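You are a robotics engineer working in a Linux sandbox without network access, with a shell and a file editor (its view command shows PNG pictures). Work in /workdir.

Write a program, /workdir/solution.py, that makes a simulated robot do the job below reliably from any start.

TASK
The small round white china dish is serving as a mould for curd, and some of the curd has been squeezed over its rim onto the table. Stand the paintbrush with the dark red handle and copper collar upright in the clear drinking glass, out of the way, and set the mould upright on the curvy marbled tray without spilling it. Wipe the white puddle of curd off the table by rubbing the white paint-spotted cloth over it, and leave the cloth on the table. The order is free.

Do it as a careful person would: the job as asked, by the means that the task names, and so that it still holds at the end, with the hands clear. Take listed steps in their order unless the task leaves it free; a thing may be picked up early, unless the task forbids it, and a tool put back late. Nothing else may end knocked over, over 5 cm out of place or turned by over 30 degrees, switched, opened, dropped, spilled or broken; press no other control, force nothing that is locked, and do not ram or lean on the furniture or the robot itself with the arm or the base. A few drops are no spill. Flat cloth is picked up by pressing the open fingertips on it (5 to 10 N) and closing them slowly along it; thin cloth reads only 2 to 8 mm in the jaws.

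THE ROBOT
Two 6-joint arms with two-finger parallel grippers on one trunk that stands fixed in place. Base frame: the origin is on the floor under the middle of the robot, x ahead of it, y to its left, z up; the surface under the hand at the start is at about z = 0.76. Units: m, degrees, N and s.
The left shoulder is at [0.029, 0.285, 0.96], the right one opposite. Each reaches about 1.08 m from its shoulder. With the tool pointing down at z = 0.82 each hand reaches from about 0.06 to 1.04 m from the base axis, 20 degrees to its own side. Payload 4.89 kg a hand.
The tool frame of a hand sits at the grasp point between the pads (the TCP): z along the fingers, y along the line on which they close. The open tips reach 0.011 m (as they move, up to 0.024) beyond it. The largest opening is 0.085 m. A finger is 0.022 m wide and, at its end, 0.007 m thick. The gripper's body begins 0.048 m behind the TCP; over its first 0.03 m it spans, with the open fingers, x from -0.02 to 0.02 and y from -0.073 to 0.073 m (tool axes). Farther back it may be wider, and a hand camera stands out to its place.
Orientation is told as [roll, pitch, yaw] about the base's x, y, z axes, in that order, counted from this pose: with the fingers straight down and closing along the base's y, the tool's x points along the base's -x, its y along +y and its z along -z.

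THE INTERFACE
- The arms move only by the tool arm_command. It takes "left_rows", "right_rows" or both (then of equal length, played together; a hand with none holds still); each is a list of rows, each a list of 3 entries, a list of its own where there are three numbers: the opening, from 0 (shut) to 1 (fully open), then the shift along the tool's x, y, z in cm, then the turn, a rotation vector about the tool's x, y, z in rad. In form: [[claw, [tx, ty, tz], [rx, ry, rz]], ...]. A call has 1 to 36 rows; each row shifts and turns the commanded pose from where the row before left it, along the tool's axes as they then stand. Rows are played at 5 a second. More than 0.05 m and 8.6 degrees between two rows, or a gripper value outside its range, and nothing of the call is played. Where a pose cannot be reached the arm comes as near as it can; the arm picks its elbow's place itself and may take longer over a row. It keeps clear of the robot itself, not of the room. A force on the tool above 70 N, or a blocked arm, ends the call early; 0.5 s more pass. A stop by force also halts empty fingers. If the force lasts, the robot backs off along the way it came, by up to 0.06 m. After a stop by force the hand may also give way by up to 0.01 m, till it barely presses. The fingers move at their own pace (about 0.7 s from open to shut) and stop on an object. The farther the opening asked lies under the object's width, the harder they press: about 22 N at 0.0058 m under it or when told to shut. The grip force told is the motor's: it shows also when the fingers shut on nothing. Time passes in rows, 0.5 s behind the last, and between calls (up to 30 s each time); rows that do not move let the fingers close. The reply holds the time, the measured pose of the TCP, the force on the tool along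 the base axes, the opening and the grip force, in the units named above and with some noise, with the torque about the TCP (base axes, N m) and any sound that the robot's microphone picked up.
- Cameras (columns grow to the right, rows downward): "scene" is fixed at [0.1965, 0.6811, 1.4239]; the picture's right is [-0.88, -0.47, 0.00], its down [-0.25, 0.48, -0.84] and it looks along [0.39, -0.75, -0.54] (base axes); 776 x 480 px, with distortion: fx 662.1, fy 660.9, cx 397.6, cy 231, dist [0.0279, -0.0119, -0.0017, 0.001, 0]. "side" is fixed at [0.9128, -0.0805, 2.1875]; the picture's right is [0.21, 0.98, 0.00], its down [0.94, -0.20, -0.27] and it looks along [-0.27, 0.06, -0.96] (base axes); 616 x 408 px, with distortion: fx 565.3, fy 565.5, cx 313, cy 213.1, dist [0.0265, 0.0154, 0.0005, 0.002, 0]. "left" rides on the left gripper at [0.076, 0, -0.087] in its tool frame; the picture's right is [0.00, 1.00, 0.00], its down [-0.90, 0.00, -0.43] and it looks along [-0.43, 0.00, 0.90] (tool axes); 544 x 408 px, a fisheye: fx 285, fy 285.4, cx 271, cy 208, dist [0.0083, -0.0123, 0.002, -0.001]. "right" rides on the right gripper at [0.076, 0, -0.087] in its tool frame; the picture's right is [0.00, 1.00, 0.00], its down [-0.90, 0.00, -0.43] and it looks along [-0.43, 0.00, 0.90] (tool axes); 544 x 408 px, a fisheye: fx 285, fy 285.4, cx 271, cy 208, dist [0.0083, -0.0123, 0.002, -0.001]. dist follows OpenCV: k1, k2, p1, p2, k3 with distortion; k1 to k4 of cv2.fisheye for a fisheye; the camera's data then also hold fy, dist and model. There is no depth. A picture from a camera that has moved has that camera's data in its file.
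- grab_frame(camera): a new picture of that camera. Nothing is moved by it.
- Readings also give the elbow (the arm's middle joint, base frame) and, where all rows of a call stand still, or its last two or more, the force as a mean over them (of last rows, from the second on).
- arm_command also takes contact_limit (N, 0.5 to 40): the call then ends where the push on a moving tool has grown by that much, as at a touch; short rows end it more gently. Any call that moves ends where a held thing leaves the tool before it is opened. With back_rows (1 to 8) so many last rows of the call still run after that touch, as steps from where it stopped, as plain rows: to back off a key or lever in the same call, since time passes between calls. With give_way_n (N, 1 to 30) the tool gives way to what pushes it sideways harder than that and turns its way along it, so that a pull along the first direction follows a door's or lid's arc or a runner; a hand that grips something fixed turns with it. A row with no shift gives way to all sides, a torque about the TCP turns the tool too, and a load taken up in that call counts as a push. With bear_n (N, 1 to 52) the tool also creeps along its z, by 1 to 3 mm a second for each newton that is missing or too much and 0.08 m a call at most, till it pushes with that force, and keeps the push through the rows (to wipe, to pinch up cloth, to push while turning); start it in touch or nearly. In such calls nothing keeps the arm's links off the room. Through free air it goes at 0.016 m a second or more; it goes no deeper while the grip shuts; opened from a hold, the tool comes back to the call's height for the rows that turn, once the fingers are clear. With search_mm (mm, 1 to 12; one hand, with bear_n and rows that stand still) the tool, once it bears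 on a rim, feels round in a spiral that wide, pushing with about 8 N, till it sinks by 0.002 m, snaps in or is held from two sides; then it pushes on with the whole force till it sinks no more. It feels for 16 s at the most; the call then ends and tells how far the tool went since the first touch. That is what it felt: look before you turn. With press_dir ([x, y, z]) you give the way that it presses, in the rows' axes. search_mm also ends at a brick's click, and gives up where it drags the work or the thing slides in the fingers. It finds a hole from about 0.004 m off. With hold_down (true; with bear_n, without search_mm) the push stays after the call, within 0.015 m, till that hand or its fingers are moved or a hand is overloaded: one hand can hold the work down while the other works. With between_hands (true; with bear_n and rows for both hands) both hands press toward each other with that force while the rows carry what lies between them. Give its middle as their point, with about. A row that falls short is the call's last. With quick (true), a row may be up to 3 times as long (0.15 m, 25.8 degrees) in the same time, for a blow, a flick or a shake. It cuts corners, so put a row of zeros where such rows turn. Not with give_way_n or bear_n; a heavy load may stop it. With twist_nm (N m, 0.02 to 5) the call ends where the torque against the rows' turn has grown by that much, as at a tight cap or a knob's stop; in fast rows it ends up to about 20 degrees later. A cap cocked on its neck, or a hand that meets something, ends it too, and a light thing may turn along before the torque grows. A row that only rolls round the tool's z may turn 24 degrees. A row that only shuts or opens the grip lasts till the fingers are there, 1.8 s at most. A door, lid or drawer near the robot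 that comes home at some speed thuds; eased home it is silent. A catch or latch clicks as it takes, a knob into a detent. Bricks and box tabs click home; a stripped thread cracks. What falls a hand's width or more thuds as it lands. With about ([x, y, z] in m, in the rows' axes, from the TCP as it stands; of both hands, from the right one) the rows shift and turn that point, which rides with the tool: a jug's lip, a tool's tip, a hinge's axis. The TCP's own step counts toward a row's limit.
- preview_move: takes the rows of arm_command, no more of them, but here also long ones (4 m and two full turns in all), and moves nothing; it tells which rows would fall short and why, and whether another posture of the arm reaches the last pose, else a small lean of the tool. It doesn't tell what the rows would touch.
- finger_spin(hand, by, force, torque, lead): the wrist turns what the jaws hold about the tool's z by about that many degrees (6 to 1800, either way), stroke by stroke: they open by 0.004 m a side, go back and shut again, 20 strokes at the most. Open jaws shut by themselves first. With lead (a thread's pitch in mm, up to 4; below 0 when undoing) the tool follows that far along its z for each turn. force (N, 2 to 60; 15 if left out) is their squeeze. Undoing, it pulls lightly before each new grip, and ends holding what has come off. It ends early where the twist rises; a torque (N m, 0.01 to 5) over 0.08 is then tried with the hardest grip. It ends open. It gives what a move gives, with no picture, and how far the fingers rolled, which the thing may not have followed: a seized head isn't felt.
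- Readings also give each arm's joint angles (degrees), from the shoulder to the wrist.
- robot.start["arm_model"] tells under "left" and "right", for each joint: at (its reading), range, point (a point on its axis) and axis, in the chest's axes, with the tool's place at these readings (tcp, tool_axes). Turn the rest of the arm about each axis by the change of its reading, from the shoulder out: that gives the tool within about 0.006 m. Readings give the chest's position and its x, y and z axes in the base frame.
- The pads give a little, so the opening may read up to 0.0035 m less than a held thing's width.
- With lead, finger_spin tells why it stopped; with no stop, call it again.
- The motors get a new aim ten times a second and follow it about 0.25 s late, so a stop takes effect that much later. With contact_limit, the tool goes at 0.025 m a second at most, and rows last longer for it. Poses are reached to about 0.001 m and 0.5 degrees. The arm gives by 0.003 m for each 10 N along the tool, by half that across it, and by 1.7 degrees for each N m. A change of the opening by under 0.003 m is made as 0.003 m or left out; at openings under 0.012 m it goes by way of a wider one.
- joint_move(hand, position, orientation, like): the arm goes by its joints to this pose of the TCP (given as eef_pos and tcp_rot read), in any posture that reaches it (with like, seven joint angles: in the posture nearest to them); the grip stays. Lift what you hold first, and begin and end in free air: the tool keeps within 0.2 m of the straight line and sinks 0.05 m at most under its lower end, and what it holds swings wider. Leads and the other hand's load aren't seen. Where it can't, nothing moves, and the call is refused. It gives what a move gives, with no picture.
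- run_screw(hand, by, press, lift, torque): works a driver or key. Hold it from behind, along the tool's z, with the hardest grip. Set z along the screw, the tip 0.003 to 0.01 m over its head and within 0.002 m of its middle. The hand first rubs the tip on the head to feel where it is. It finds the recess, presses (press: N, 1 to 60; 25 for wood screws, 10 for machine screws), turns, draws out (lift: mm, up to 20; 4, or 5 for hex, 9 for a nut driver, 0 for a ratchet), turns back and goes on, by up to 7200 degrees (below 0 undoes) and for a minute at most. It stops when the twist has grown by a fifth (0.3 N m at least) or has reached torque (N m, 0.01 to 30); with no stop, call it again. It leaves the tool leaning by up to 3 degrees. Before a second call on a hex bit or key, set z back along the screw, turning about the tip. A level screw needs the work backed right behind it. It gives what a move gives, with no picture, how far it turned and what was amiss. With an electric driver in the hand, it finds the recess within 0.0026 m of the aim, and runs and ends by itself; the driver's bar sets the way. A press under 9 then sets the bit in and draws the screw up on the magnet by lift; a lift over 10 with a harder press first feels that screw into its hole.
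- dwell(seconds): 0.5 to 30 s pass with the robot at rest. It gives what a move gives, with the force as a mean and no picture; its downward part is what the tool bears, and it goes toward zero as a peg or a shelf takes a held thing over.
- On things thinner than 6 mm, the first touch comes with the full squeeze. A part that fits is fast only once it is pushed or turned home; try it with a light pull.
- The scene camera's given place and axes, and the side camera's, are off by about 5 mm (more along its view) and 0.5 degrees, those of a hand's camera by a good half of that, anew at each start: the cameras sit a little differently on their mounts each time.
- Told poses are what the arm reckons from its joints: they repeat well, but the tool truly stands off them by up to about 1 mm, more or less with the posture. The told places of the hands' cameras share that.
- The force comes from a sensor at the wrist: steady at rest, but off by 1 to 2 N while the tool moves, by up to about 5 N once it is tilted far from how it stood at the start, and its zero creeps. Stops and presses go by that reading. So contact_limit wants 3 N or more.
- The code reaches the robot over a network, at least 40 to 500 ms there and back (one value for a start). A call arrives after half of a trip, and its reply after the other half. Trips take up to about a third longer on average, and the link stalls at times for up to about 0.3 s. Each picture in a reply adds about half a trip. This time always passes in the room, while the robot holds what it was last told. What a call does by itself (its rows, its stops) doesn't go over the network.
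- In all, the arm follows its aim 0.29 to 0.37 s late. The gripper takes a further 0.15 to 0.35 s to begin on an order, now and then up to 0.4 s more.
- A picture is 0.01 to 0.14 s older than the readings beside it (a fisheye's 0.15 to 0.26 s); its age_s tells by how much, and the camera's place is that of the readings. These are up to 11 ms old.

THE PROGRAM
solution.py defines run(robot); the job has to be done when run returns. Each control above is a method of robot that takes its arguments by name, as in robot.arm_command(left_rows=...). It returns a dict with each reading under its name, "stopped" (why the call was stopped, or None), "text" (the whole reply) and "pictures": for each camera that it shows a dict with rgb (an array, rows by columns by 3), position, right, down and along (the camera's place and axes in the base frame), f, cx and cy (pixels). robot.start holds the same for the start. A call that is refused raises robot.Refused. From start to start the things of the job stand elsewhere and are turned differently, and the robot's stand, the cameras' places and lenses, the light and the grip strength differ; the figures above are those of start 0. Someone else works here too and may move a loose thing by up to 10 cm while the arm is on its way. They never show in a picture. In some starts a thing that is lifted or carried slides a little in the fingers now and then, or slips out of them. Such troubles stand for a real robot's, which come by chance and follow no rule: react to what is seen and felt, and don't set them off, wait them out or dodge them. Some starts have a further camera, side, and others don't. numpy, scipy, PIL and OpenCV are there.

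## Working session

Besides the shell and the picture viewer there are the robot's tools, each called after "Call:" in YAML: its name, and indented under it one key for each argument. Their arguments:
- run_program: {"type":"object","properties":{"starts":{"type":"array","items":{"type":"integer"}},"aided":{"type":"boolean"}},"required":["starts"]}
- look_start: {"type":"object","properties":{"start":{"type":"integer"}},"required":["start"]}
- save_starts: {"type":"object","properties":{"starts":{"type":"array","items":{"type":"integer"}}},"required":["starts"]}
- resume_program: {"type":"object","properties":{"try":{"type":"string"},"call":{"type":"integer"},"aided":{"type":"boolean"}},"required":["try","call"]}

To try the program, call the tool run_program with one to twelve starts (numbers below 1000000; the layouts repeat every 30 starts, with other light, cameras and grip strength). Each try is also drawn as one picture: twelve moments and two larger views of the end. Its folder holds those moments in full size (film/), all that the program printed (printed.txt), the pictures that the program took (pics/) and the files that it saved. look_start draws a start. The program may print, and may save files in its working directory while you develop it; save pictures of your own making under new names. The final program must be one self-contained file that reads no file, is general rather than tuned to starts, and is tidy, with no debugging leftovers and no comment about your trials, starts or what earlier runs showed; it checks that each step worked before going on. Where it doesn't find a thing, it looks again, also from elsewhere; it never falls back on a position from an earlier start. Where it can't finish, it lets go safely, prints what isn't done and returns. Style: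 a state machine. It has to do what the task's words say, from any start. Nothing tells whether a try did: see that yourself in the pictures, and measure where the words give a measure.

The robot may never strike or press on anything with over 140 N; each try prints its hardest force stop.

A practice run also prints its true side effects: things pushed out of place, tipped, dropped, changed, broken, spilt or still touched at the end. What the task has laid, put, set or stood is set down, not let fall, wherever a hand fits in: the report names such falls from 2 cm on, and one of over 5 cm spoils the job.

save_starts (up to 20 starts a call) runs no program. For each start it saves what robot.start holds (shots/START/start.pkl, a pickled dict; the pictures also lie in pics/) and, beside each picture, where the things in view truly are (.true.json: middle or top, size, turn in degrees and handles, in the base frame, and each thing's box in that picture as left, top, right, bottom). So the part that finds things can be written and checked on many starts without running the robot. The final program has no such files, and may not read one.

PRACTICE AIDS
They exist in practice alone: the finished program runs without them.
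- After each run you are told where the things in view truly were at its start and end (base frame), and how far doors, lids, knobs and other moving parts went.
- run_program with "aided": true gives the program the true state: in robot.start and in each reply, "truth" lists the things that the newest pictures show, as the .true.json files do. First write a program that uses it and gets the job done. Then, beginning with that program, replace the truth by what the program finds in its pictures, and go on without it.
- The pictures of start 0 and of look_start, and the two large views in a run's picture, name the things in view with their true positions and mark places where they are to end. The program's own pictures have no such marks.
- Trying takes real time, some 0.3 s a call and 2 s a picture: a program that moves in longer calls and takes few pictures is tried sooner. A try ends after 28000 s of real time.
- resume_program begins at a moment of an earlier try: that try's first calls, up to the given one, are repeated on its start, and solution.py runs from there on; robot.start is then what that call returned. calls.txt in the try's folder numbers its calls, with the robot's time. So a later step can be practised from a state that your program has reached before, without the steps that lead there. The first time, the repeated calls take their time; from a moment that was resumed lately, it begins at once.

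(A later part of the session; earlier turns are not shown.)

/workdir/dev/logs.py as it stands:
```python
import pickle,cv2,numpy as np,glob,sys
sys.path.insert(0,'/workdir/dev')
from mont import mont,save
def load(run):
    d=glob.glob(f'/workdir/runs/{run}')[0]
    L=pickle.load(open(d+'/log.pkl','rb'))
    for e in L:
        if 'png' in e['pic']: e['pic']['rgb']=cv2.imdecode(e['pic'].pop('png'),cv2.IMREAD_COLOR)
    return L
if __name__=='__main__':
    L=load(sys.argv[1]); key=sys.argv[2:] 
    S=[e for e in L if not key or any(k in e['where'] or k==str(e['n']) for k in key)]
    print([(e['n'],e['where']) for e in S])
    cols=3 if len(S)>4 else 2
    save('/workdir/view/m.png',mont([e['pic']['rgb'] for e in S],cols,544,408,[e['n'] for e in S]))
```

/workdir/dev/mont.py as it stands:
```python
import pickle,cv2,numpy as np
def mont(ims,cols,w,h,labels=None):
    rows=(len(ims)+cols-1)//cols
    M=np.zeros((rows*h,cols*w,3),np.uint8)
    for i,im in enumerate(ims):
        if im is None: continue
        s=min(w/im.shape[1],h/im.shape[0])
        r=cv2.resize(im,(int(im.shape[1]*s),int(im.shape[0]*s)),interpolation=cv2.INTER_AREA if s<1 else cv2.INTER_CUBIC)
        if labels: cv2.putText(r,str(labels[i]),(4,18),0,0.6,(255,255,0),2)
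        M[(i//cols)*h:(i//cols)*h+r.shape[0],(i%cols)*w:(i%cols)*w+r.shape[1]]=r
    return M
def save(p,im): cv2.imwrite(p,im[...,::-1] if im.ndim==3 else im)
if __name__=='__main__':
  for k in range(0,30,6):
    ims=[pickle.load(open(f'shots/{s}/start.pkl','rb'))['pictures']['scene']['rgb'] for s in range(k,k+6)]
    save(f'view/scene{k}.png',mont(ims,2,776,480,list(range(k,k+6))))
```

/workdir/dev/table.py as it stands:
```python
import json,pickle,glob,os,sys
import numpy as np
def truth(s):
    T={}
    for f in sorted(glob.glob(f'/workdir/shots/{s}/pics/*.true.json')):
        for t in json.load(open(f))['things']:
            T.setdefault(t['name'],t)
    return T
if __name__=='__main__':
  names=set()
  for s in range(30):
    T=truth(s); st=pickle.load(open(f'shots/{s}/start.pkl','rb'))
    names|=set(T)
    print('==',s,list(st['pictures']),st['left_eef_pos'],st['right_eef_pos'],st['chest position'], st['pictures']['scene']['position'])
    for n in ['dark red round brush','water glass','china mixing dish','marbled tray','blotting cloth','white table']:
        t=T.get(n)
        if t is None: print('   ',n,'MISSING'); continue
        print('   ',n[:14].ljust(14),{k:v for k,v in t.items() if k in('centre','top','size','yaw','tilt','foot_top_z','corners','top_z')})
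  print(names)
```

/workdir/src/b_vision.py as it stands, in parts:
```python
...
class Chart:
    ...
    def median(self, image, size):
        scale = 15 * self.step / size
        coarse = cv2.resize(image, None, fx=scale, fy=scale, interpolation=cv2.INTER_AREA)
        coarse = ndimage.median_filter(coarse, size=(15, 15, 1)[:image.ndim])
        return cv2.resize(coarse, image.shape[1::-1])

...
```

```bash
cd /workdir && cat dev/data.py; python3 - <<'E'
import sys; sys.path.insert(0,'dev')
from data import *
d='runs/025_start311388/pics/'
names=['121_left','124_left','127_left','131_left','135_left','142_left','145_left','149_left','152_right','155_right','159_right','164_right','171_left','211_left','215_left','219_left']
ims=[cv2.imread(d+n+'.png')[...,::-1] for n in names]
save('view/m.png',mont(ims,4,400,300,names))
E
```

```text
import sys,glob,pickle,numpy as np,cv2,os
sys.path[:0]=['/workdir','/workdir/dev']
from logs import load
from mont import mont,save
from table import truth
src=open('/workdir/src/a_head.py').read()+open('/workdir/src/b_vision.py').read()
exec(compile(src,'vis','exec'),globals())
def runs(pat='01[124]_*',cal=True):
    for d in sorted(glob.glob('/workdir/runs/'+pat)):
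        if not os.path.exists(d+'/log.pkl'): continue
        name=d.split('/')[-1]; L=[e for e in load(name) if e['cam'] in('left','right')]
        for e in L:
            r=e['read'][e['cam']+'_tcp_rot']; e['pose']=Pose(np.array(e['read'][e['cam']+'_eef_pos']),tool_axes(r[2],r[1],r[0]))
            e['view']=View(e['pic'],e['pose'],e['read'][e['cam']+'_grip_width'],np.zeros(3))
            e['c']=lambda n,e=e:np.array(e['T'][{'glass':'water glass','dish':'china mixing dish','tray':'marbled tray','cloth':'blotting cloth','brush':'dark red round brush'}[n]]['centre'],float)
            e['state']=e['where'].split('/')[0]
        if cal:
            f=d+'/cal.pkl'
            if cal=='new' or not os.path.exists(f):
                C={}
                for e in [e for e in L[:6] if e['state']=='survey']:
                    if e['read'][e['cam']+'_grip_width']>0.08: C.setdefault(e['cam'],[]).append(e['view'])
                C={k:camera_offset(v) for k,v in C.items()}
                pickle.dump(C,open(f,'wb'))
            C=pickle.load(open(f,'rb'))
            for e in L:
                e['C']=C[e['cam']]; e['view']=View(e['pic'],e['pose'],e['read'][e['cam']+'_grip_width'],C[e['cam']])
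        yield name,L
def ortho(e,c,half,z,res):
    a=np.arange(-half,half+1e-9,res); X,Y=np.meshgrid(c[0]+a,c[1]+a,indexing='ij')
    v=e['view']; px=v.project(np.stack([X,Y,np.full_like(X,z)],-1))
    im=read(e['pic']['rgb'],px); im[~v.sees(px)]//=3
    return im

LAST={}
_peak=Chart.peak
def peak(self,score,least):
    i=np.unravel_index(np.argmax(score),score.shape); LAST['s']=(score[i],score[~self.around(self.grid[i],0.07)].max()); return _peak(self,score,least)
Chart.peak=peak
_search=search
def search(*a,**k):
    r=_search(*a,**k); LAST.setdefault('f',[]).append(r[1]); return r
def fit(): return max(LAST.pop('f',[0]))
def err(r,c,k=1): return ('None' if r is None else '%+d%+d'%tuple(np.clip((r-c)[:2]*1000,-99,99)))+' %.2f/%.2f'%tuple(np.multiply(LAST['s'],k))
def surveys(L):
    out=[];cur=[]
    for e in L:
        if e['state']=='survey':
            cur.append(e)
            if len(cur)==6: out.append(cur); cur=[]
        elif cur: out.append(cur); cur=[]
    return out
```

View /workdir/view/m.png

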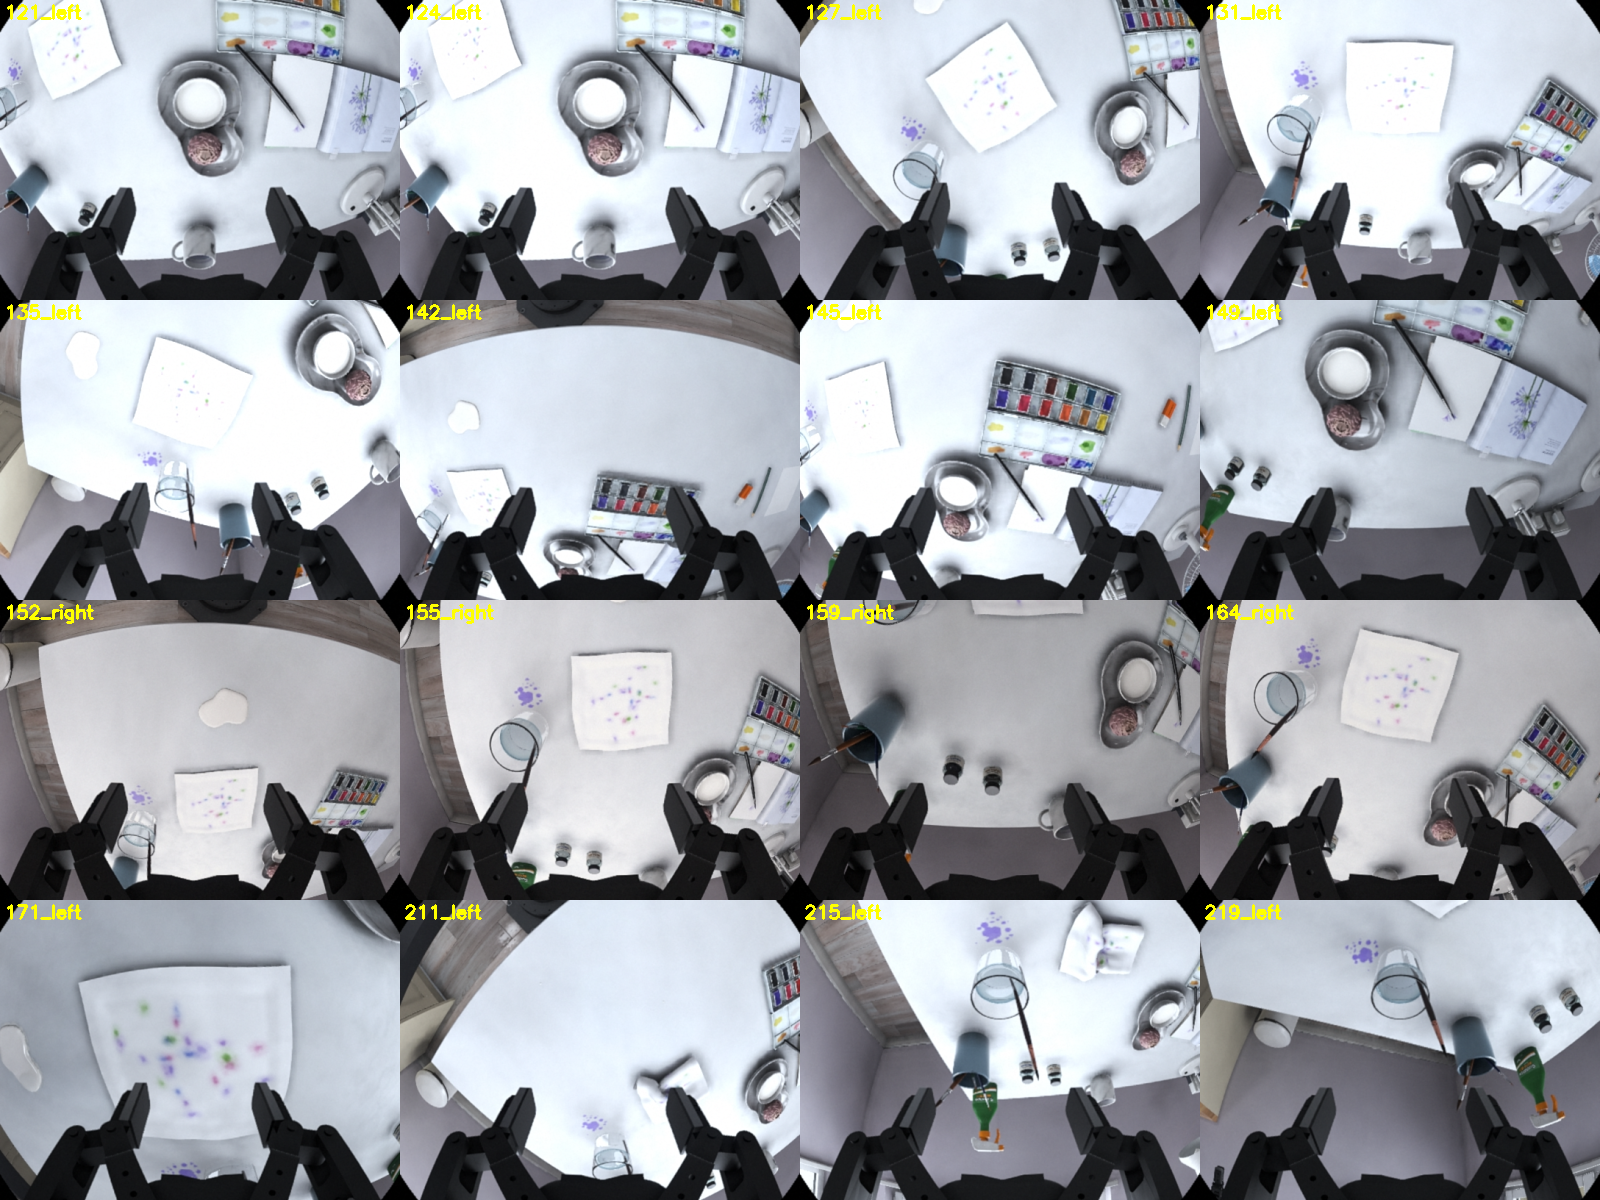

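```bash
cd /workdir && ls runs/025_start104957/pics/*.png | xargs -n1 basename | tr '\n' ' '; echo;  ls runs/025_start733970/pics/*.png | xargs -n1 basename | tr '\n' ' '; echo; ls runs/025_start487792/pics/*.png | xargs -n1 basename | tr '\n' ' '; python3 - <<'E'
import sys; sys.path.insert(0,'dev')
from data import *
d='runs/025_start104957/pics/'
fs=sorted(glob.glob(d+'*.png'))[24:]
ims=[cv2.imread(f)[...,::-1] for f in fs]
save('view/m.png',mont(ims,5,340,255,[os.path.basename(f) for f in fs]))
E
```

```text
000_left.png 000_right.png 000_scene.png 000_side.png 003_right.png 007_right.png 011_right.png 014_left.png 018_left.png 022_left.png 028_left.png 037_left.png 041_left.png 048_left.png 056_left.png 060_left.png 075_left.png 081_left.png 086_left.png 089_left.png 094_left.png 097_left.png 108_left.png 112_left.png 121_left.png 124_left.png 128_left.png 131_left.png 136_left.png 142_left.png 146_left.png 149_left.png 153_right.png 156_right.png 159_right.png 164_right.png 171_left.png 207_left.png 211_left.png 216_left.png 224_right.png 228_right.png 232_right.png 237_right.png 240_right.png 
000_left.png 000_right.png 000_scene.png 000_side.png 003_left.png 007_left.png 010_left.png 014_right.png 018_right.png 022_right.png 028_left.png 036_left.png 040_left.png 047_left.png 055_left.png 059_left.png 074_left.png 080_left.png 085_left.png 088_left.png 093_left.png 096_left.png 107_left.png 111_left.png 120_left.png 123_left.png 127_left.png 130_left.png 134_left.png 137_right.png 141_right.png 144_right.png 149_left.png 155_left.png 191_left.png 195_left.png 200_left.png 205_left.png 209_left.png 212_left.png 
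000_left.png 000_right.png 000_scene.png 000_side.png 003_left.png 007_left.png 010_left.png 014_right.png 018_right.png 021_right.png 028_left.png 036_left.png 040_left.png 047_left.png 055_left.png 059_left.png 074_left.png 080_left.png 085_left.png 088_left.png 094_left.png 098_left.png 109_left.png 112_left.png 123_left.png 126_left.png 130_left.png 136_left.png 172_left.png 177_left.png 181_left.png 186_left.png 214_left.png 218_left.png 222_left.png 227_left.png 231_left.png 234_left.png 
```

View /workdir/view/m.png

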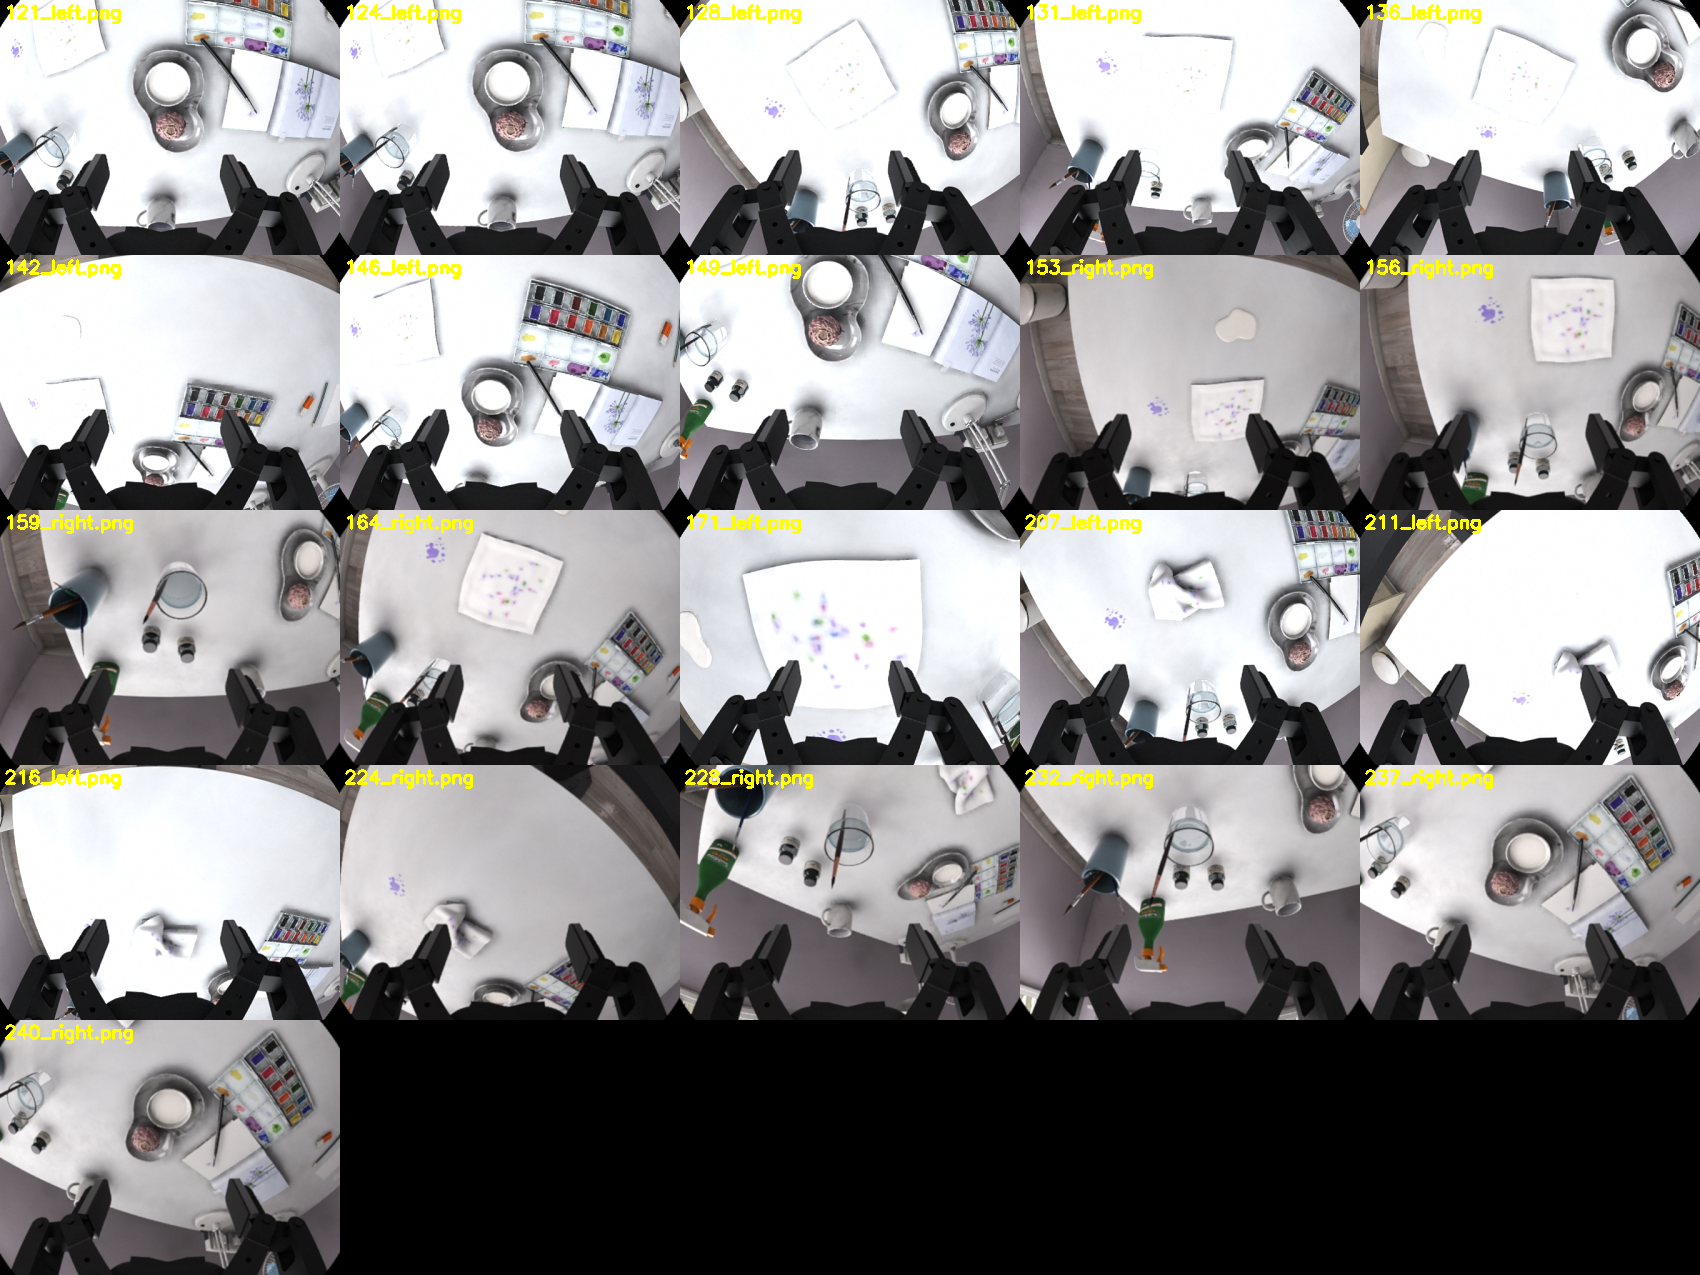

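```bash
cd /workdir && python3 - <<'E'
import glob,cv2,numpy as np,os,json
seen={}
for d in sorted(glob.glob('runs/*_start*')):
    n=int(d.split('start')[1])
    r={}
    for cam in('left','right'):
        fs=[f for f in sorted(glob.glob(d+'/pics/*_%s.png'%cam)) if not os.path.basename(f).startswith('000')][:2]
        f0=d+'/pics/000_%s.png'%cam
        if not fs or not os.path.exists(f0): continue
        v=[(cv2.imread(f)[40:230,100:444].min(axis=2)>=250).mean() for f in fs]
        m=[np.median(cv2.imread(f)[40:230,100:444]) for f in fs]
        r[cam]=(max(v),np.mean(m))
    if len(r)==2: seen[n]=r
print(len(seen))
a=np.array([[r['left'][0],r['right'][0],r['left'][1],r['right'][1]] for r in seen.values()])
print(np.corrcoef(a[:,2],a[:,3]))
for n,r in sorted(seen.items(),key=lambda x:-max(x[1]['left'][0],x[1]['right'][0]))[:16]: print(n,{k:np.round(v,2).tolist() for k,v in r.items()})
print(np.percentile(a[:,2:],[0,5,25,50,75,90,95,100]))
E
python3 - <<'E'
import sys; sys.path.insert(0,'/workdir/dev')
from data import *
d='/workdir/runs/025_start733970/pics/'
names=['003_left','007_left','014_right','018_right','127_left','130_left','137_right','141_right']
ims=[cv2.imread(d+n+'.png')[...,::-1] for n in names]
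d='/workdir/runs/025_start487792/pics/'
n2=['172_left','177_left','214_left','218_left']
ims+=[cv2.imread(d+n+'.png')[...,::-1] for n in n2]
save('/workdir/view/m.png',mont(ims,4,400,300,names+n2))
E
```

```text
75
[[1.         0.33446171]
 [0.33446171 1.        ]]
42 {'left': [0.02, 207.0], 'right': [0.83, 254.0]}
126 {'left': [0.0, 198.0], 'right': [0.72, 239.0]}
43 {'left': [0.43, 235.5], 'right': [0.0, 209.0]}
38 {'left': [0.39, 235.0], 'right': [0.0, 197.5]}
117 {'left': [0.19, 226.5], 'right': [0.0, 210.0]}
104957 {'left': [0.18, 234.5], 'right': [0.0, 199.0]}
37 {'left': [0.02, 197.0], 'right': [0.17, 233.5]}
925221 {'left': [0.0, 192.0], 'right': [0.17, 227.0]}
115 {'left': [0.0, 204.0], 'right': [0.16, 214.0]}
127 {'left': [0.16, 231.0], 'right': [0.0, 202.0]}
62 {'left': [0.0, 153.0], 'right': [0.15, 214.5]}
112 {'left': [0.15, 201.5], 'right': [0.0, 164.5]}
311388 {'left': [0.14, 229.0], 'right': [0.0, 206.0]}
39 {'left': [0.12, 208.0], 'right': [0.0, 183.0]}
918465 {'left': [0.1, 195.0], 'right': [0.0, 186.5]}
225589 {'left': [0.01, 203.0], 'right': [0.06, 206.5]}
[143.    160.5   176.125 187.5   201.5   210.05  228.1   254.   ]
```

View /workdir/view/m.png

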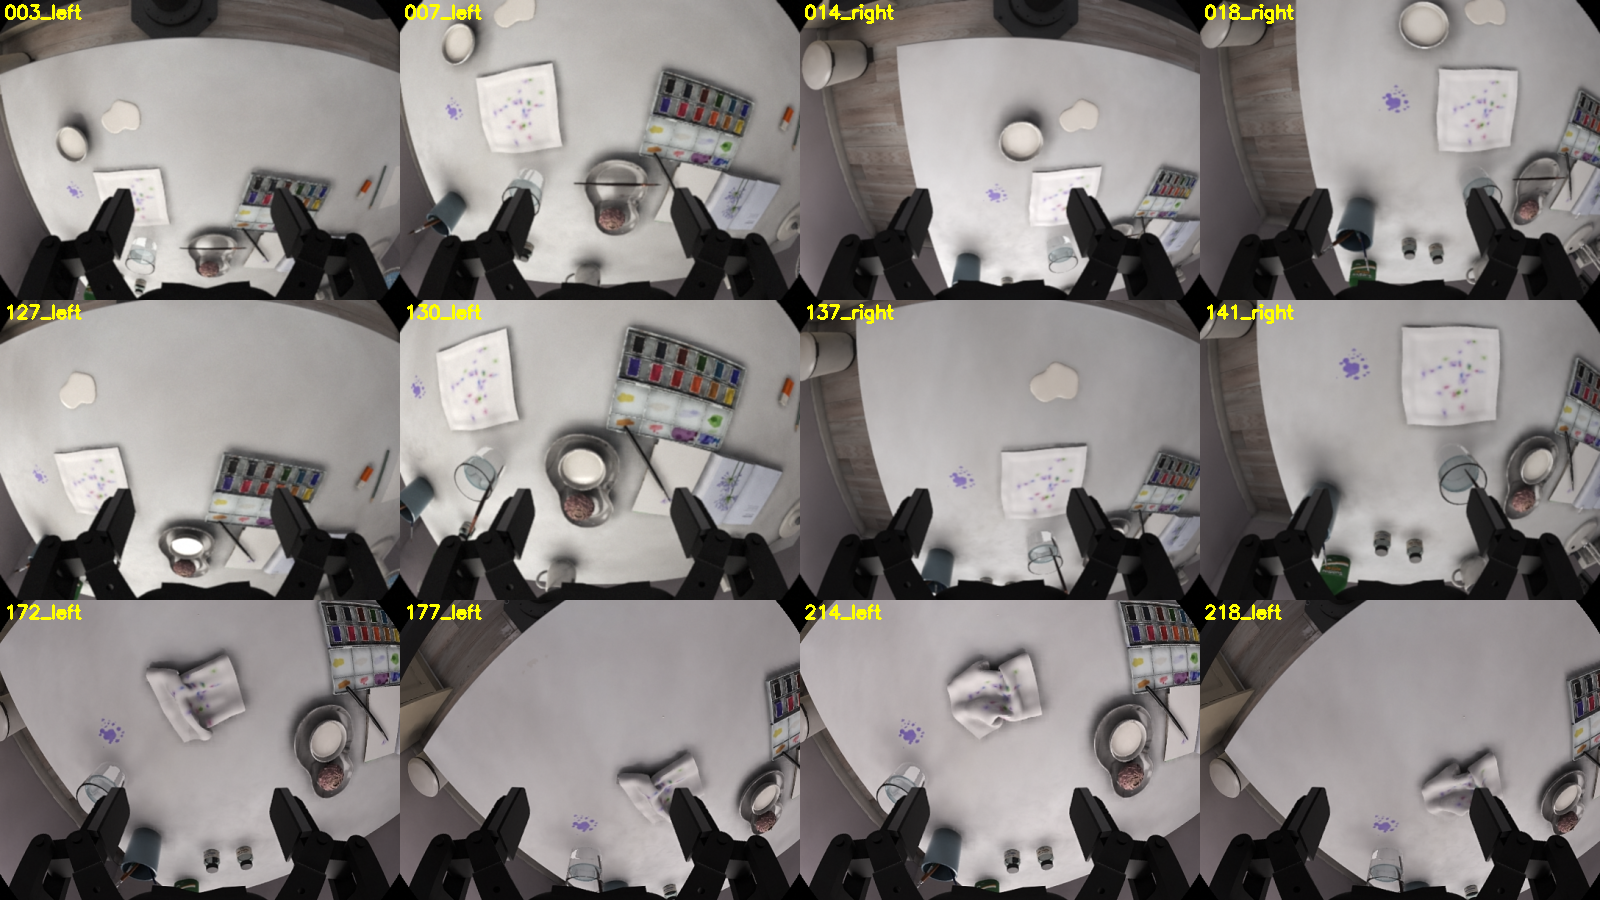

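```bash
cd /workdir && cat src/c_hand.py; sed -n 1,200p src/a_head.py; sed -n '/def choose/,/def finish/p' src/d_job.py
```

```text
# ---------------------------------------------------------------- the arms

class Hand:
    """One arm with its gripper and its camera."""

    ARM_SPAN, ARM_OFFSET, WRIST_LINK, TOOL_LENGTH = 0.80, 0.127, 0.1, 0.242
    LENS = np.array([0.076, 0.0, -0.087])

    def __init__(self, robot, side):
        self.robot, self.side = robot, side
        self.sign = 1.0 if side == "left" else -1.0
        self.shoulder = np.add(robot.start["chest position"], robot.start["arm_model"][side]["point"][0])
        self.other_arm = self.shoulder * [1, -1, 1] + [0.065, self.sign * 0.065, 0.0]   # its lower end, when parked
        self.barred = []                    # poses that the arm fell short of
        self.reading = robot.start
        self.opening = self.width
        self.lens_offset = np.zeros(3)
        self.load, self.trail = None, []    # what it holds, and the poses since it took that

    @property
    def pose(self):
        roll, pitch, yaw = self.reading[self.side + "_tcp_rot"]
        return Pose(np.array(self.reading[self.side + "_eef_pos"], float), tool_axes(yaw, pitch, roll))

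    @property
    def width(self):
        return self.reading[self.side + "_grip_width"]

    # -- reach

    def bearing(self, point):
        """Azimuth in which the arm points when its wrist is over the point."""
        aside = np.arcsin(min(1.0, self.ARM_OFFSET / gap(point, self.shoulder)))
        return azimuth_of(point - self.shoulder) + self.sign * np.degrees(aside)

    def room_by_other_arm(self, pose):
        away = pose.position - np.outer([0.0, 0.5, 1.0], pose.axes[:, 2]) * self.TOOL_LENGTH - self.other_arm
        return np.linalg.norm(np.minimum(away, [np.inf, np.inf, 0.0]), axis=1).min() - 0.2

    def spare_reach(self, pose):
        """How far this pose is from the limits of the arm's range; below 0 it is not to be used."""
        along = pose.axes[:, 2]
        wrist = pose.position - along * self.TOOL_LENGTH
        across = heading(self.bearing(wrist) + 90.0)
        link = unit(np.cross(along, across))
        joint = wrist + self.sign * across * self.ARM_OFFSET - link * self.WRIST_LINK
        twist = azimuth_of([-pose.axes[:, 0] @ link, -pose.axes[:, 0] @ np.cross(link, along)])
        span = np.linalg.norm(joint - self.shoulder)
        barred = any(np.linalg.norm(pose.position - bad.position) < 0.04 and turn_between(pose, bad) < 15
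                     for bad in self.barred)
        if barred or abs(twist) > 160 or abs(along @ across) > 0.88 or joint[2] < TABLE + 0.125:
            return -1.0
        return min(self.ARM_SPAN - span, span - 0.22, self.room_by_other_arm(pose))

    def off_other_arm(self, pose):
        outward = unit(at(pose.position - self.other_arm, 0.0))
        while self.room_by_other_arm(pose) < 0.0:
            pose = shifted(pose, outward * 0.005)
        return pose

    def within_reach(self, pose):
        """The pose, taken off the other arm and drawn in toward the shoulder as far as need be."""
        pose = self.off_other_arm(pose)
        inward = unit(at(self.shoulder - pose.position, 0.0))
        poses = (shifted(pose, inward * pull) for pull in np.arange(0.0, 0.4, 0.01))
        return next((nearer for nearer in poses if self.spare_reach(nearer) >= 0), pose)

    def viewpoint(self, point, height, slant, turn):
        """A pose from which the camera sees the point past the fingers, at more of a slant where reach is short."""
        azimuth = self.bearing(point) + turn
        for slant in np.arange(slant, 60.0, 5.0):
            axes = tool_axes(azimuth, 10.0 - slant)
            lens = axes @ self.LENS
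            back = np.tan(np.radians(slant)) * (height + lens[2] - point[2])
            pose = self.off_other_arm(Pose(at(point - heading(azimuth) * back - lens, height), axes))
            if self.spare_reach(pose) >= 0:
                break
        return self.within_reach(pose)

    # -- rows

    def row(self, shift=(0, 0, 0), turn=(0, 0, 0)):
        return [min(1.0, self.opening / FULL_OPENING), [100.0 * float(s) for s in shift], [float(t) for t in turn]]

    def rows_to(self, goal, step, turn_step, eased=True):
        """Rows along the straight line to the goal, none longer than step and turn_step."""
        position, axes = self.pose
        shift = goal.position - position
        turn = Rotation.from_matrix(axes.T @ goal.axes).as_rotvec()
        steps = max(np.linalg.norm(shift) / step, np.degrees(np.linalg.norm(turn)) / turn_step)
        count = max(1, int(np.ceil(steps + (2 if eased else 0))))
        index = np.arange(count)
        shares = np.minimum(np.minimum(index + 1, count - index), 3.0 if eased else 1.0)
        rows = []
        for share in shares / shares.sum():
            rows.append(self.row(axes.T @ shift * share, turn * share))
            axes = axes @ Rotation.from_rotvec(turn * share).as_matrix()
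        return rows

    def play(self, rows, **options):
        """Play rows; True if they ran to their end. To lose the load is a setback."""
        for first in range(0, len(rows), 36):
            self.reading = self.robot.arm_command(**{self.side + "_rows": rows[first:first + 36]}, **options)
            if self.load and self.width < 0.0015:
                lost, self.load = self.load, None
                raise Setback("the %s is not in the fingers" % lost)
            if self.reading["stopped"]:
                return False
        return True

    # -- moves

    def move(self, goal, step=0.035, turn_step=6.0):
        """Move straight through free air."""
        if not self.play(self.rows_to(goal, step, turn_step)):
            raise Setback("the %s arm was stopped: %s" % (self.side, self.reading["stopped"]))
        self.check_arrival(goal)
        self.trail.append(self.pose)

    def feel(self, goal, step=0.003, force=4.0):
        """Move slowly toward the goal; True if something was touched on the way."""
        touched = not self.play(self.rows_to(goal, step, 3.0, eased=False), contact_limit=force)
        if not touched:
            self.check_arrival(goal)
        return touched

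    def check_arrival(self, goal):
        if np.linalg.norm(self.pose.position - goal.position) > 0.012:
            self.barred.append(goal)
            raise Setback("the %s arm fell short of its goal" % self.side)

    def nudge(self, shift):
        self.play([self.row(self.pose.axes.T @ shift), self.row(), self.row()])

    def withdraw(self, distance):
        self.move(shifted(self.pose, -self.pose.axes[:, 2] * distance), step=0.015)

    def rise(self):
        position, axes = self.pose
        if position[2] < TRAVEL_HEIGHT - 0.01:
            self.move(self.within_reach(Pose(at(position, TRAVEL_HEIGHT), axes)))

    def get_clear(self):
        """Back out and up as far as that goes."""
        if self.pose.position[2] < TABLE + 0.2:
            self.play(self.rows_to(shifted(self.pose, -self.pose.axes[:, 2] * 0.06), 0.015, 6.0))
        position, axes = self.pose
        self.play(self.rows_to(self.within_reach(Pose(at(position, max(position[2], TRAVEL_HEIGHT)), axes)), 0.02, 6.0))

    def travel(self, goal):
        """Go to a pose over the top of everything that stands on the table."""
        turn = turn_between(self.pose, goal)
        if gap(self.pose.position, goal.position) > 0.03 or turn > 15:
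            self.rise()
            over = self.within_reach(Pose(at(goal.position, max(goal.position[2], TRAVEL_HEIGHT)), goal.axes))
            if turn > 50:
                middle = (self.pose.position + over.position) / 2
                twists = [wrap(azimuth_of(pose.axes[:, 1]) - 90.0 - self.bearing(pose.position))
                          for pose in (self.pose, over)]
                self.move(self.within_reach(Pose(middle, tool_axes(self.bearing(middle) + np.mean(twists)))))
            if np.linalg.norm(over.position - goal.position) > 0.002:
                self.move(over)
        self.move(goal)

    def park(self):
        self.travel(Pose(self.shoulder + [0.36, self.sign * 0.22, 0.17], tool_axes(self.sign * 20.0)))

    # -- the grip

    def take(self, load):
        self.opening = 0.0
        self.play([self.row()])
        self.load, self.trail = load, [self.pose]
        self.play([self.row()] * 2)

    def pinch_up(self):
        """Press the open fingertips on what lies under them and close them slowly along it."""
        for _ in range(6):
            rows = [self.row()] * 3
            for self.opening in np.append(np.arange(min(self.width, self.opening), 0.0, -0.0042), [0.0] * 4):
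                rows.append(self.row())
            if self.play(rows, bear_n=7.0):
                break
            self.opening = self.width

    def release(self, *openings):
        self.load = None
        for self.opening in openings:
            self.play([self.row()] * 4)

    def put_back(self):
        """Retrace the way since the grasp as far as it goes, then set the load down and let go."""
        way = [shifted(self.trail[0], UP * 0.012)] + self.trail[1:]
        while way and self.play(self.rows_to(way.pop(), 0.018, 3.0)):
            continue
        self.feel(Pose(at(self.pose.position, TABLE), self.pose.axes), force=3.0)
        self.release(self.width + 0.02)

    # -- the camera

    def look(self):
        self.play([self.row()] * 2)
        picture = self.robot.grab_frame(camera=self.side)["pictures"][self.side]
        return View(picture, self.pose, self.width, self.lens_offset)

    def scan(self, poses):
        """Views from these poses, which also serve to find how the camera sits on its mount."""
        self.opening = FULL_OPENING
        views = []
        for pose in poses:
            self.travel(self.within_reach(pose))
            views.append(self.look())
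        error = camera_offset(views)
        self.lens_offset += error
        for view in views:
            view.place += view.pose.axes @ error
        return views


"""Stand the red brush in the glass, set the curd mould on the tray, wipe up the puddle.

Things are found by matching their outlines in the pictures, and are looked at
again from close by just before each grasp. Units: m, degrees, N; base frame.
"""
from collections import Counter, namedtuple
from itertools import product

import cv2
import numpy as np
from scipy import ndimage
from scipy.spatial.transform import Rotation

UP = np.array([0.0, 0.0, 1.0])
TABLE = 0.76
WORK_AREA = (0.16, 1.18, -0.56, 0.50)       # x from, x to, y from, y to

FULL_OPENING = 0.085
FINGER_TIP = 0.024                          # beyond the TCP, jaws nearly shut
FINGER_HALF_WIDTH = 0.011
TRAVEL_HEIGHT = TABLE + 0.27

BRUSH_AT_RIM = 0.0325                       # from the glass's axis, where it leans on the rim
GLASS_RADIUS, GLASS_RIM, GLASS_FLOOR = 0.0385, TABLE + 0.092, TABLE + 0.012
DISH_RADIUS, DISH_HEIGHT, DISH_FLARE = 0.042, 0.027, 12.0
TRAY_RIM, TRAY_FLOOR, TRAY_LOBE = TABLE + 0.02, TABLE + 0.004, 0.0695
CLOTH_RADIUS, CLOTH_THICKNESS = 0.085, 0.005
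SMALL_DROP = 1.3e-4                         # its area, shadow included; anything larger is wiped again

Pose = namedtuple("Pose", "position axes")
Stick = namedtuple("Stick", "foot axis")    # the axis points to the bristles
Post = namedtuple("Post", "centre radius top")


class Setback(Exception):
    """A step did not go as planned."""


# ---------------------------------------------------------------- geometry

def unit(vector):
    return vector / (np.linalg.norm(vector) + 1e-12)


def heading(azimuth):
    return np.array([np.cos(np.radians(azimuth)), np.sin(np.radians(azimuth)), 0.0])


def azimuth_of(vector):
    return float(np.degrees(np.arctan2(vector[1], vector[0])))


def wrap(angle):
    return (angle + 180.0) % 360.0 - 180.0


def at(point, z):
    return np.array([point[0], point[1], z])


def gap(a, b):
    """Distance in plan."""
    return float(np.hypot(a[0] - b[0], a[1] - b[1]))


def lean_of(axis):
    return float(np.degrees(np.arccos(np.clip(axis[2], -1.0, 1.0))))


def tool_axes(yaw=0.0, pitch=0.0, roll=0.0):
    turn = Rotation.from_euler("xyz", [roll, pitch, yaw], degrees=True)
    return turn.as_matrix() @ np.diag([-1.0, 1.0, -1.0])


def turn_onto(a, b):
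    """The smallest rotation that takes direction a to direction b."""
    normal = np.cross(a, b)
    return Rotation.from_rotvec(unit(normal) * np.arctan2(np.linalg.norm(normal), a @ b)).as_matrix()


def turn_between(a, b):
    return float(np.degrees(Rotation.from_matrix(a.axes.T @ b.axes).magnitude()))


def shifted(pose, shift):
    return Pose(pose.position + shift, pose.axes)


def in_tool(pose, stick):
    return Stick(pose.axes.T @ (stick.foot - pose.position), pose.axes.T @ stick.axis)


def in_base(pose, stick):
    return Stick(pose.position + pose.axes @ stick.foot, pose.axes @ stick.axis)


def points_of(brush):
    return brush.foot + np.outer(np.arange(0.01, 0.2, 0.03), brush.axis)


def gripper_balls(pose, opening):
    """Rows of centre and radius for balls that fill out the gripper and its camera."""
    finger, knuckle = opening / 2 + 0.004, 0.03 + opening / 4
    balls = np.array([[0, finger, 0.012, 0.012], [0, -finger, 0.012, 0.012],
                      [0, knuckle, -0.05, 0.024], [0, -knuckle, -0.05, 0.024],
                      [0, 0, -0.1, 0.045], [0, 0, -0.17, 0.045], [0, 0, -0.24, 0.065],
                      [0.076, 0, -0.095, 0.03]])
    balls[:, :3] = pose.position + balls[:, :3] @ pose.axes.T
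    return balls


def clearance(balls, posts):
    """Smallest distance from each set of balls to upright posts."""
    x, y, radius, top = np.array([[*post.centre[:2], post.radius, post.top] for post in posts]).reshape(-1, 4).T
    beside = np.hypot(balls[..., :1] - x, balls[..., 1:2] - y) - radius
    distance = np.hypot(np.maximum(beside, 0.0), np.maximum(balls[..., 2:3] - top, 0.0)) - balls[..., 3:]
    return distance.min(axis=(-2, -1), initial=1.0)


    def choose(self):
        scene = self.scene
        plans = (("brush", self.check_brush if scene.brush_stands() else self.pick_brush, scene.brush, scene.glass),
                 ("dish", self.check_dish if scene.dish_on_tray() else self.pick_dish, scene.dish, scene.tray),
                 ("puddle", self.pinch_cloth if scene.cloth_is_needed() else self.check_table, scene.cloth, scene.curd))
        for chore, state, *needed in plans:
            if chore not in self.done and self.count[chore] < self.TRIES:
                missing = any(thing is None for thing in needed)
                self.count[chore] += 3 if missing else 1
                return self.survey if missing else state
        return self.finish if self.count["reviews"] else self.review

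    def review(self):
        """What was done early is checked once more."""
        self.count["reviews"] += 1
        for chore in self.done - {"puddle"}:
            self.done.remove(chore)
            del self.count[chore]
        return self.choose

    def recover(self):
        for hand in self.hands:
            if hand.load:
                hand.put_back()
            hand.get_clear()
        return self.survey if self.count["setbacks"] < self.SETBACKS else None

    def finish(self):
```

```bash
cd /workdir && ls dev; cat dev/build.sh; cat dev/logs.py; ls runs/*/log.pkl | wc -l; ls runs/*/log.pkl | cut -d/ -f2 | tr '\n' ' '; nproc; cat dev/trouble.py
```

```text
base.py
build.sh
cam.py
data.py
exp_lean.py
feas.py
final_v1.py
logs.py
m_state.py
mont.py
moves.py
patch_log.py
patch_truth.py
rep.py
sc1.py
sc2.py
t_brush.py
t_cal.py
t_cl2.py
t_cl3.py
t_cl4.py
t_cl5.py
t_cloth.py
t_final.py
t_hover.py
t_hover2.py
t_last.py
t_plan.py
t_prev.py
t_pud.py
t_relay.py
t_ring.py
t_smear.py
t_tray.py
table.py
tr.sh
trouble.py
var_wipe.py
#!/bin/bash
# build.sh [final|log|truth]
cd /workdir; cat src/a_head.py src/b_vision.py src/c_hand.py src/d_job.py > solution.py
[ "$1" != final ] && cat dev/patch_log.py >> solution.py
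[ "$1" = truth ] && cat dev/patch_truth.py >> solution.py
[ -n "$2" ] && cat $2 >> solution.py
python3 -m py_compile solution.py && wc -l solution.py
import pickle,cv2,numpy as np,glob,sys
sys.path.insert(0,'/workdir/dev')
from mont import mont,save
def load(run):
    d=glob.glob(f'/workdir/runs/{run}')[0]
    L=pickle.load(open(d+'/log.pkl','rb'))
    for e in L:
        if 'png' in e['pic']: e['pic']['rgb']=cv2.imdecode(e['pic'].pop('png'),cv2.IMREAD_COLOR)
    return L
if __name__=='__main__':
    L=load(sys.argv[1]); key=sys.argv[2:] 
    S=[e for e in L if not key or any(k in e['where'] or k==str(e['n']) for k in key)]
    print([(e['n'],e['where']) for e in S])
    cols=3 if len(S)>4 else 2
    save('/workdir/view/m.png',mont([e['pic']['rgb'] for e in S],cols,544,408,[e['n'] for e in S]))
72
003_start2 004_start2 005_start1 005_start2 005_start3 005_start4 006_start28 007_start28 008_start28 009_start28 010_start28 011_start31 011_start34 012_start30 012_start32 012_start33 012_start35 012_start36 012_start37 012_start38 012_start39 012_start40 012_start41 012_start42 012_start43 014_start60 014_start61 014_start62 014_start63 014_start64 014_start65 015_start70 015_start71 015_start72 015_start73 015_start74 015_start75 015_start76 015_start77 015_start78 015_start79 016_start71 016_start72 016_start73 016_start74 016_start75 016_start76 017_start77 017_start78 017_start79 017_start83 017_start86 017_start90 020_start80 020_start81 020_start82 020_start83 020_start84 020_start85 020_start86 020_start87 020_start89 021_start110 021_start111 021_start112 021_start113 021_start114 021_start115 021_start116 021_start117 021_start118 021_start119 2
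# deliberate troubles, by the left hand's start place
import os
SC=[None]
_play=Hand.play
def play(self,rows,**o):
    sc=SC[0]
    if sc and sc[0]=='drop' and self.load==sc[1] and len(rows)>3 and not o.get('contact_limit'):
        sc[2]-=1
        if sc[2]==0:
            k=min(36,int(len(rows)*sc[3])); _play(self,rows[:k],**o); z=[0,0,0]
            self.robot.arm_command(**{self.side+'_rows':[[0.3 if sc[1]!='dish' else 0.2,z,z]]*4})
            if sc[1]=='dish': self.robot.arm_command(**{self.side+'_rows':[[0.2,[0,0,-0.5],z]]})
            return _play(self,[[0,z,z]]*5)
    return _play(self,rows,**o)
Hand.play=play
_locate=Job.locate
def locate(self,name,find,near,*a):
    r=_locate(self,name,find,near,*a); sc=SC[0]
    if sc and sc[0]=='move' and name in sc[1]:
        d=np.array(sc[1].pop(name)+[0]); r=Stick(r.foot+d,r.axis) if name=='brush' else r+d; setattr(self.scene,name,r)
    return r
Job.locate=locate
_carry=Job.carry_brush
def carry_brush(self):
    sc=SC[0]
    if sc and sc[0]=='move' and 'glass' in sc[1]: self.scene.glass=self.scene.glass+(sc[1].pop('glass')+[0])
    return _carry(self)
Job.carry_brush=carry_brush
_stance=Job.best_stance
def best_stance(self):
    st=_stance(self); sc=SC[0]
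    if sc and sc[0]=='lean' and sc[1]: side=sc[1].pop(); return st._replace(side=side,lean=-7,at_rim=0.0)
    return st
Job.best_stance=best_stance
_run=run
_init=Job.__init__
def init(self,robot):
    _init(self,robot); self.done|=SKIP
Job.__init__=init
def run(robot):
    key=int(np.argmin(np.linalg.norm(np.array([[0.5332, 0.174, 1.1075, 0.5997, -0.2683, 1.1646], [0.5202, 0.2087, 1.0699, 0.5255, -0.1949, 1.0745], [0.5867, 0.2277, 1.0719, 0.5667, -0.2627, 1.1272], [0.6092, 0.2794, 1.1216, 0.5039, -0.2461, 1.0971], [0.5304, 0.1796, 1.1332, 0.5212, -0.2055, 1.1307], [0.5242, 0.1993, 1.1062, 0.5705, -0.2546, 1.1011], [0.5437, 0.1376, 1.1324, 0.5912, -0.2517, 1.0938], [0.5269, 0.192, 1.0731, 0.59, -0.2633, 1.1586], [0.5348, 0.1666, 1.0899, 0.6471, -0.3439, 1.1246], [0.4671, 0.0818, 1.1454, 0.5849, -0.3336, 1.1231], [0.5155, 0.2201, 1.0816, 0.5719, -0.2149, 1.0724], [0.528, 0.188, 1.1608, 0.5203, -0.2086, 1.1158], [0.5356, 0.1642, 1.1411, 0.6091, -0.302, 1.1056], [0.5348, 0.168, 1.1725, 0.5277, -0.1874, 1.1599], [0.5424, 0.2937, 1.1194, 0.6533, -0.2652, 1.0766], [0.5575, 0.2634, 1.1474, 0.5287, -0.1862, 1.1184], [0.5228, 0.2027, 1.1585, 0.5727, -0.3401, 1.1445], [0.5239, 0.2005, 1.1082, 0.5864, -0.1785, 1.1246], [0.4678, 0.0771, 1.1529, 0.4734, -0.3007, 1.1543], [0.6574, 0.358, 1.1015, 0.5404, -0.1503, 1.0982], [0.5861, 0.294, 1.0882, 0.5441, -0.2659, 1.1625], [0.5306, 0.1794, 1.1696, 0.5083, -0.2367, 1.112], [0.5298, 0.1843, 1.1488, 0.4965, -0.2598, 1.1676], [0.5348, 0.1669, 1.1042, 0.4686, -0.3076, 1.1402], [0.5693, 0.3215, 1.1213, 0.5007, -0.2521, 1.1651], [0.5083, 0.2359, 1.1041, 0.6701, -0.2724, 1.0715], [0.6514, 0.3216, 1.1067, 0.5933, -0.2939, 1.1384], [0.5259, 0.1942, 1.1234, 0.5155, -0.2192, 1.146], [0.5089, 0.2347, 1.1452, 0.5844, -0.2964, 1.1151], [0.5124, 0.2274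, 1.1696, 0.5307, -0.1807, 1.1688]])-(robot.start['left_eef_pos']+robot.start['right_eef_pos']),axis=1)))
    SC[0]=SCEN[key%len(SCEN)]; print('scenario',SC[0]); _run(robot)
```

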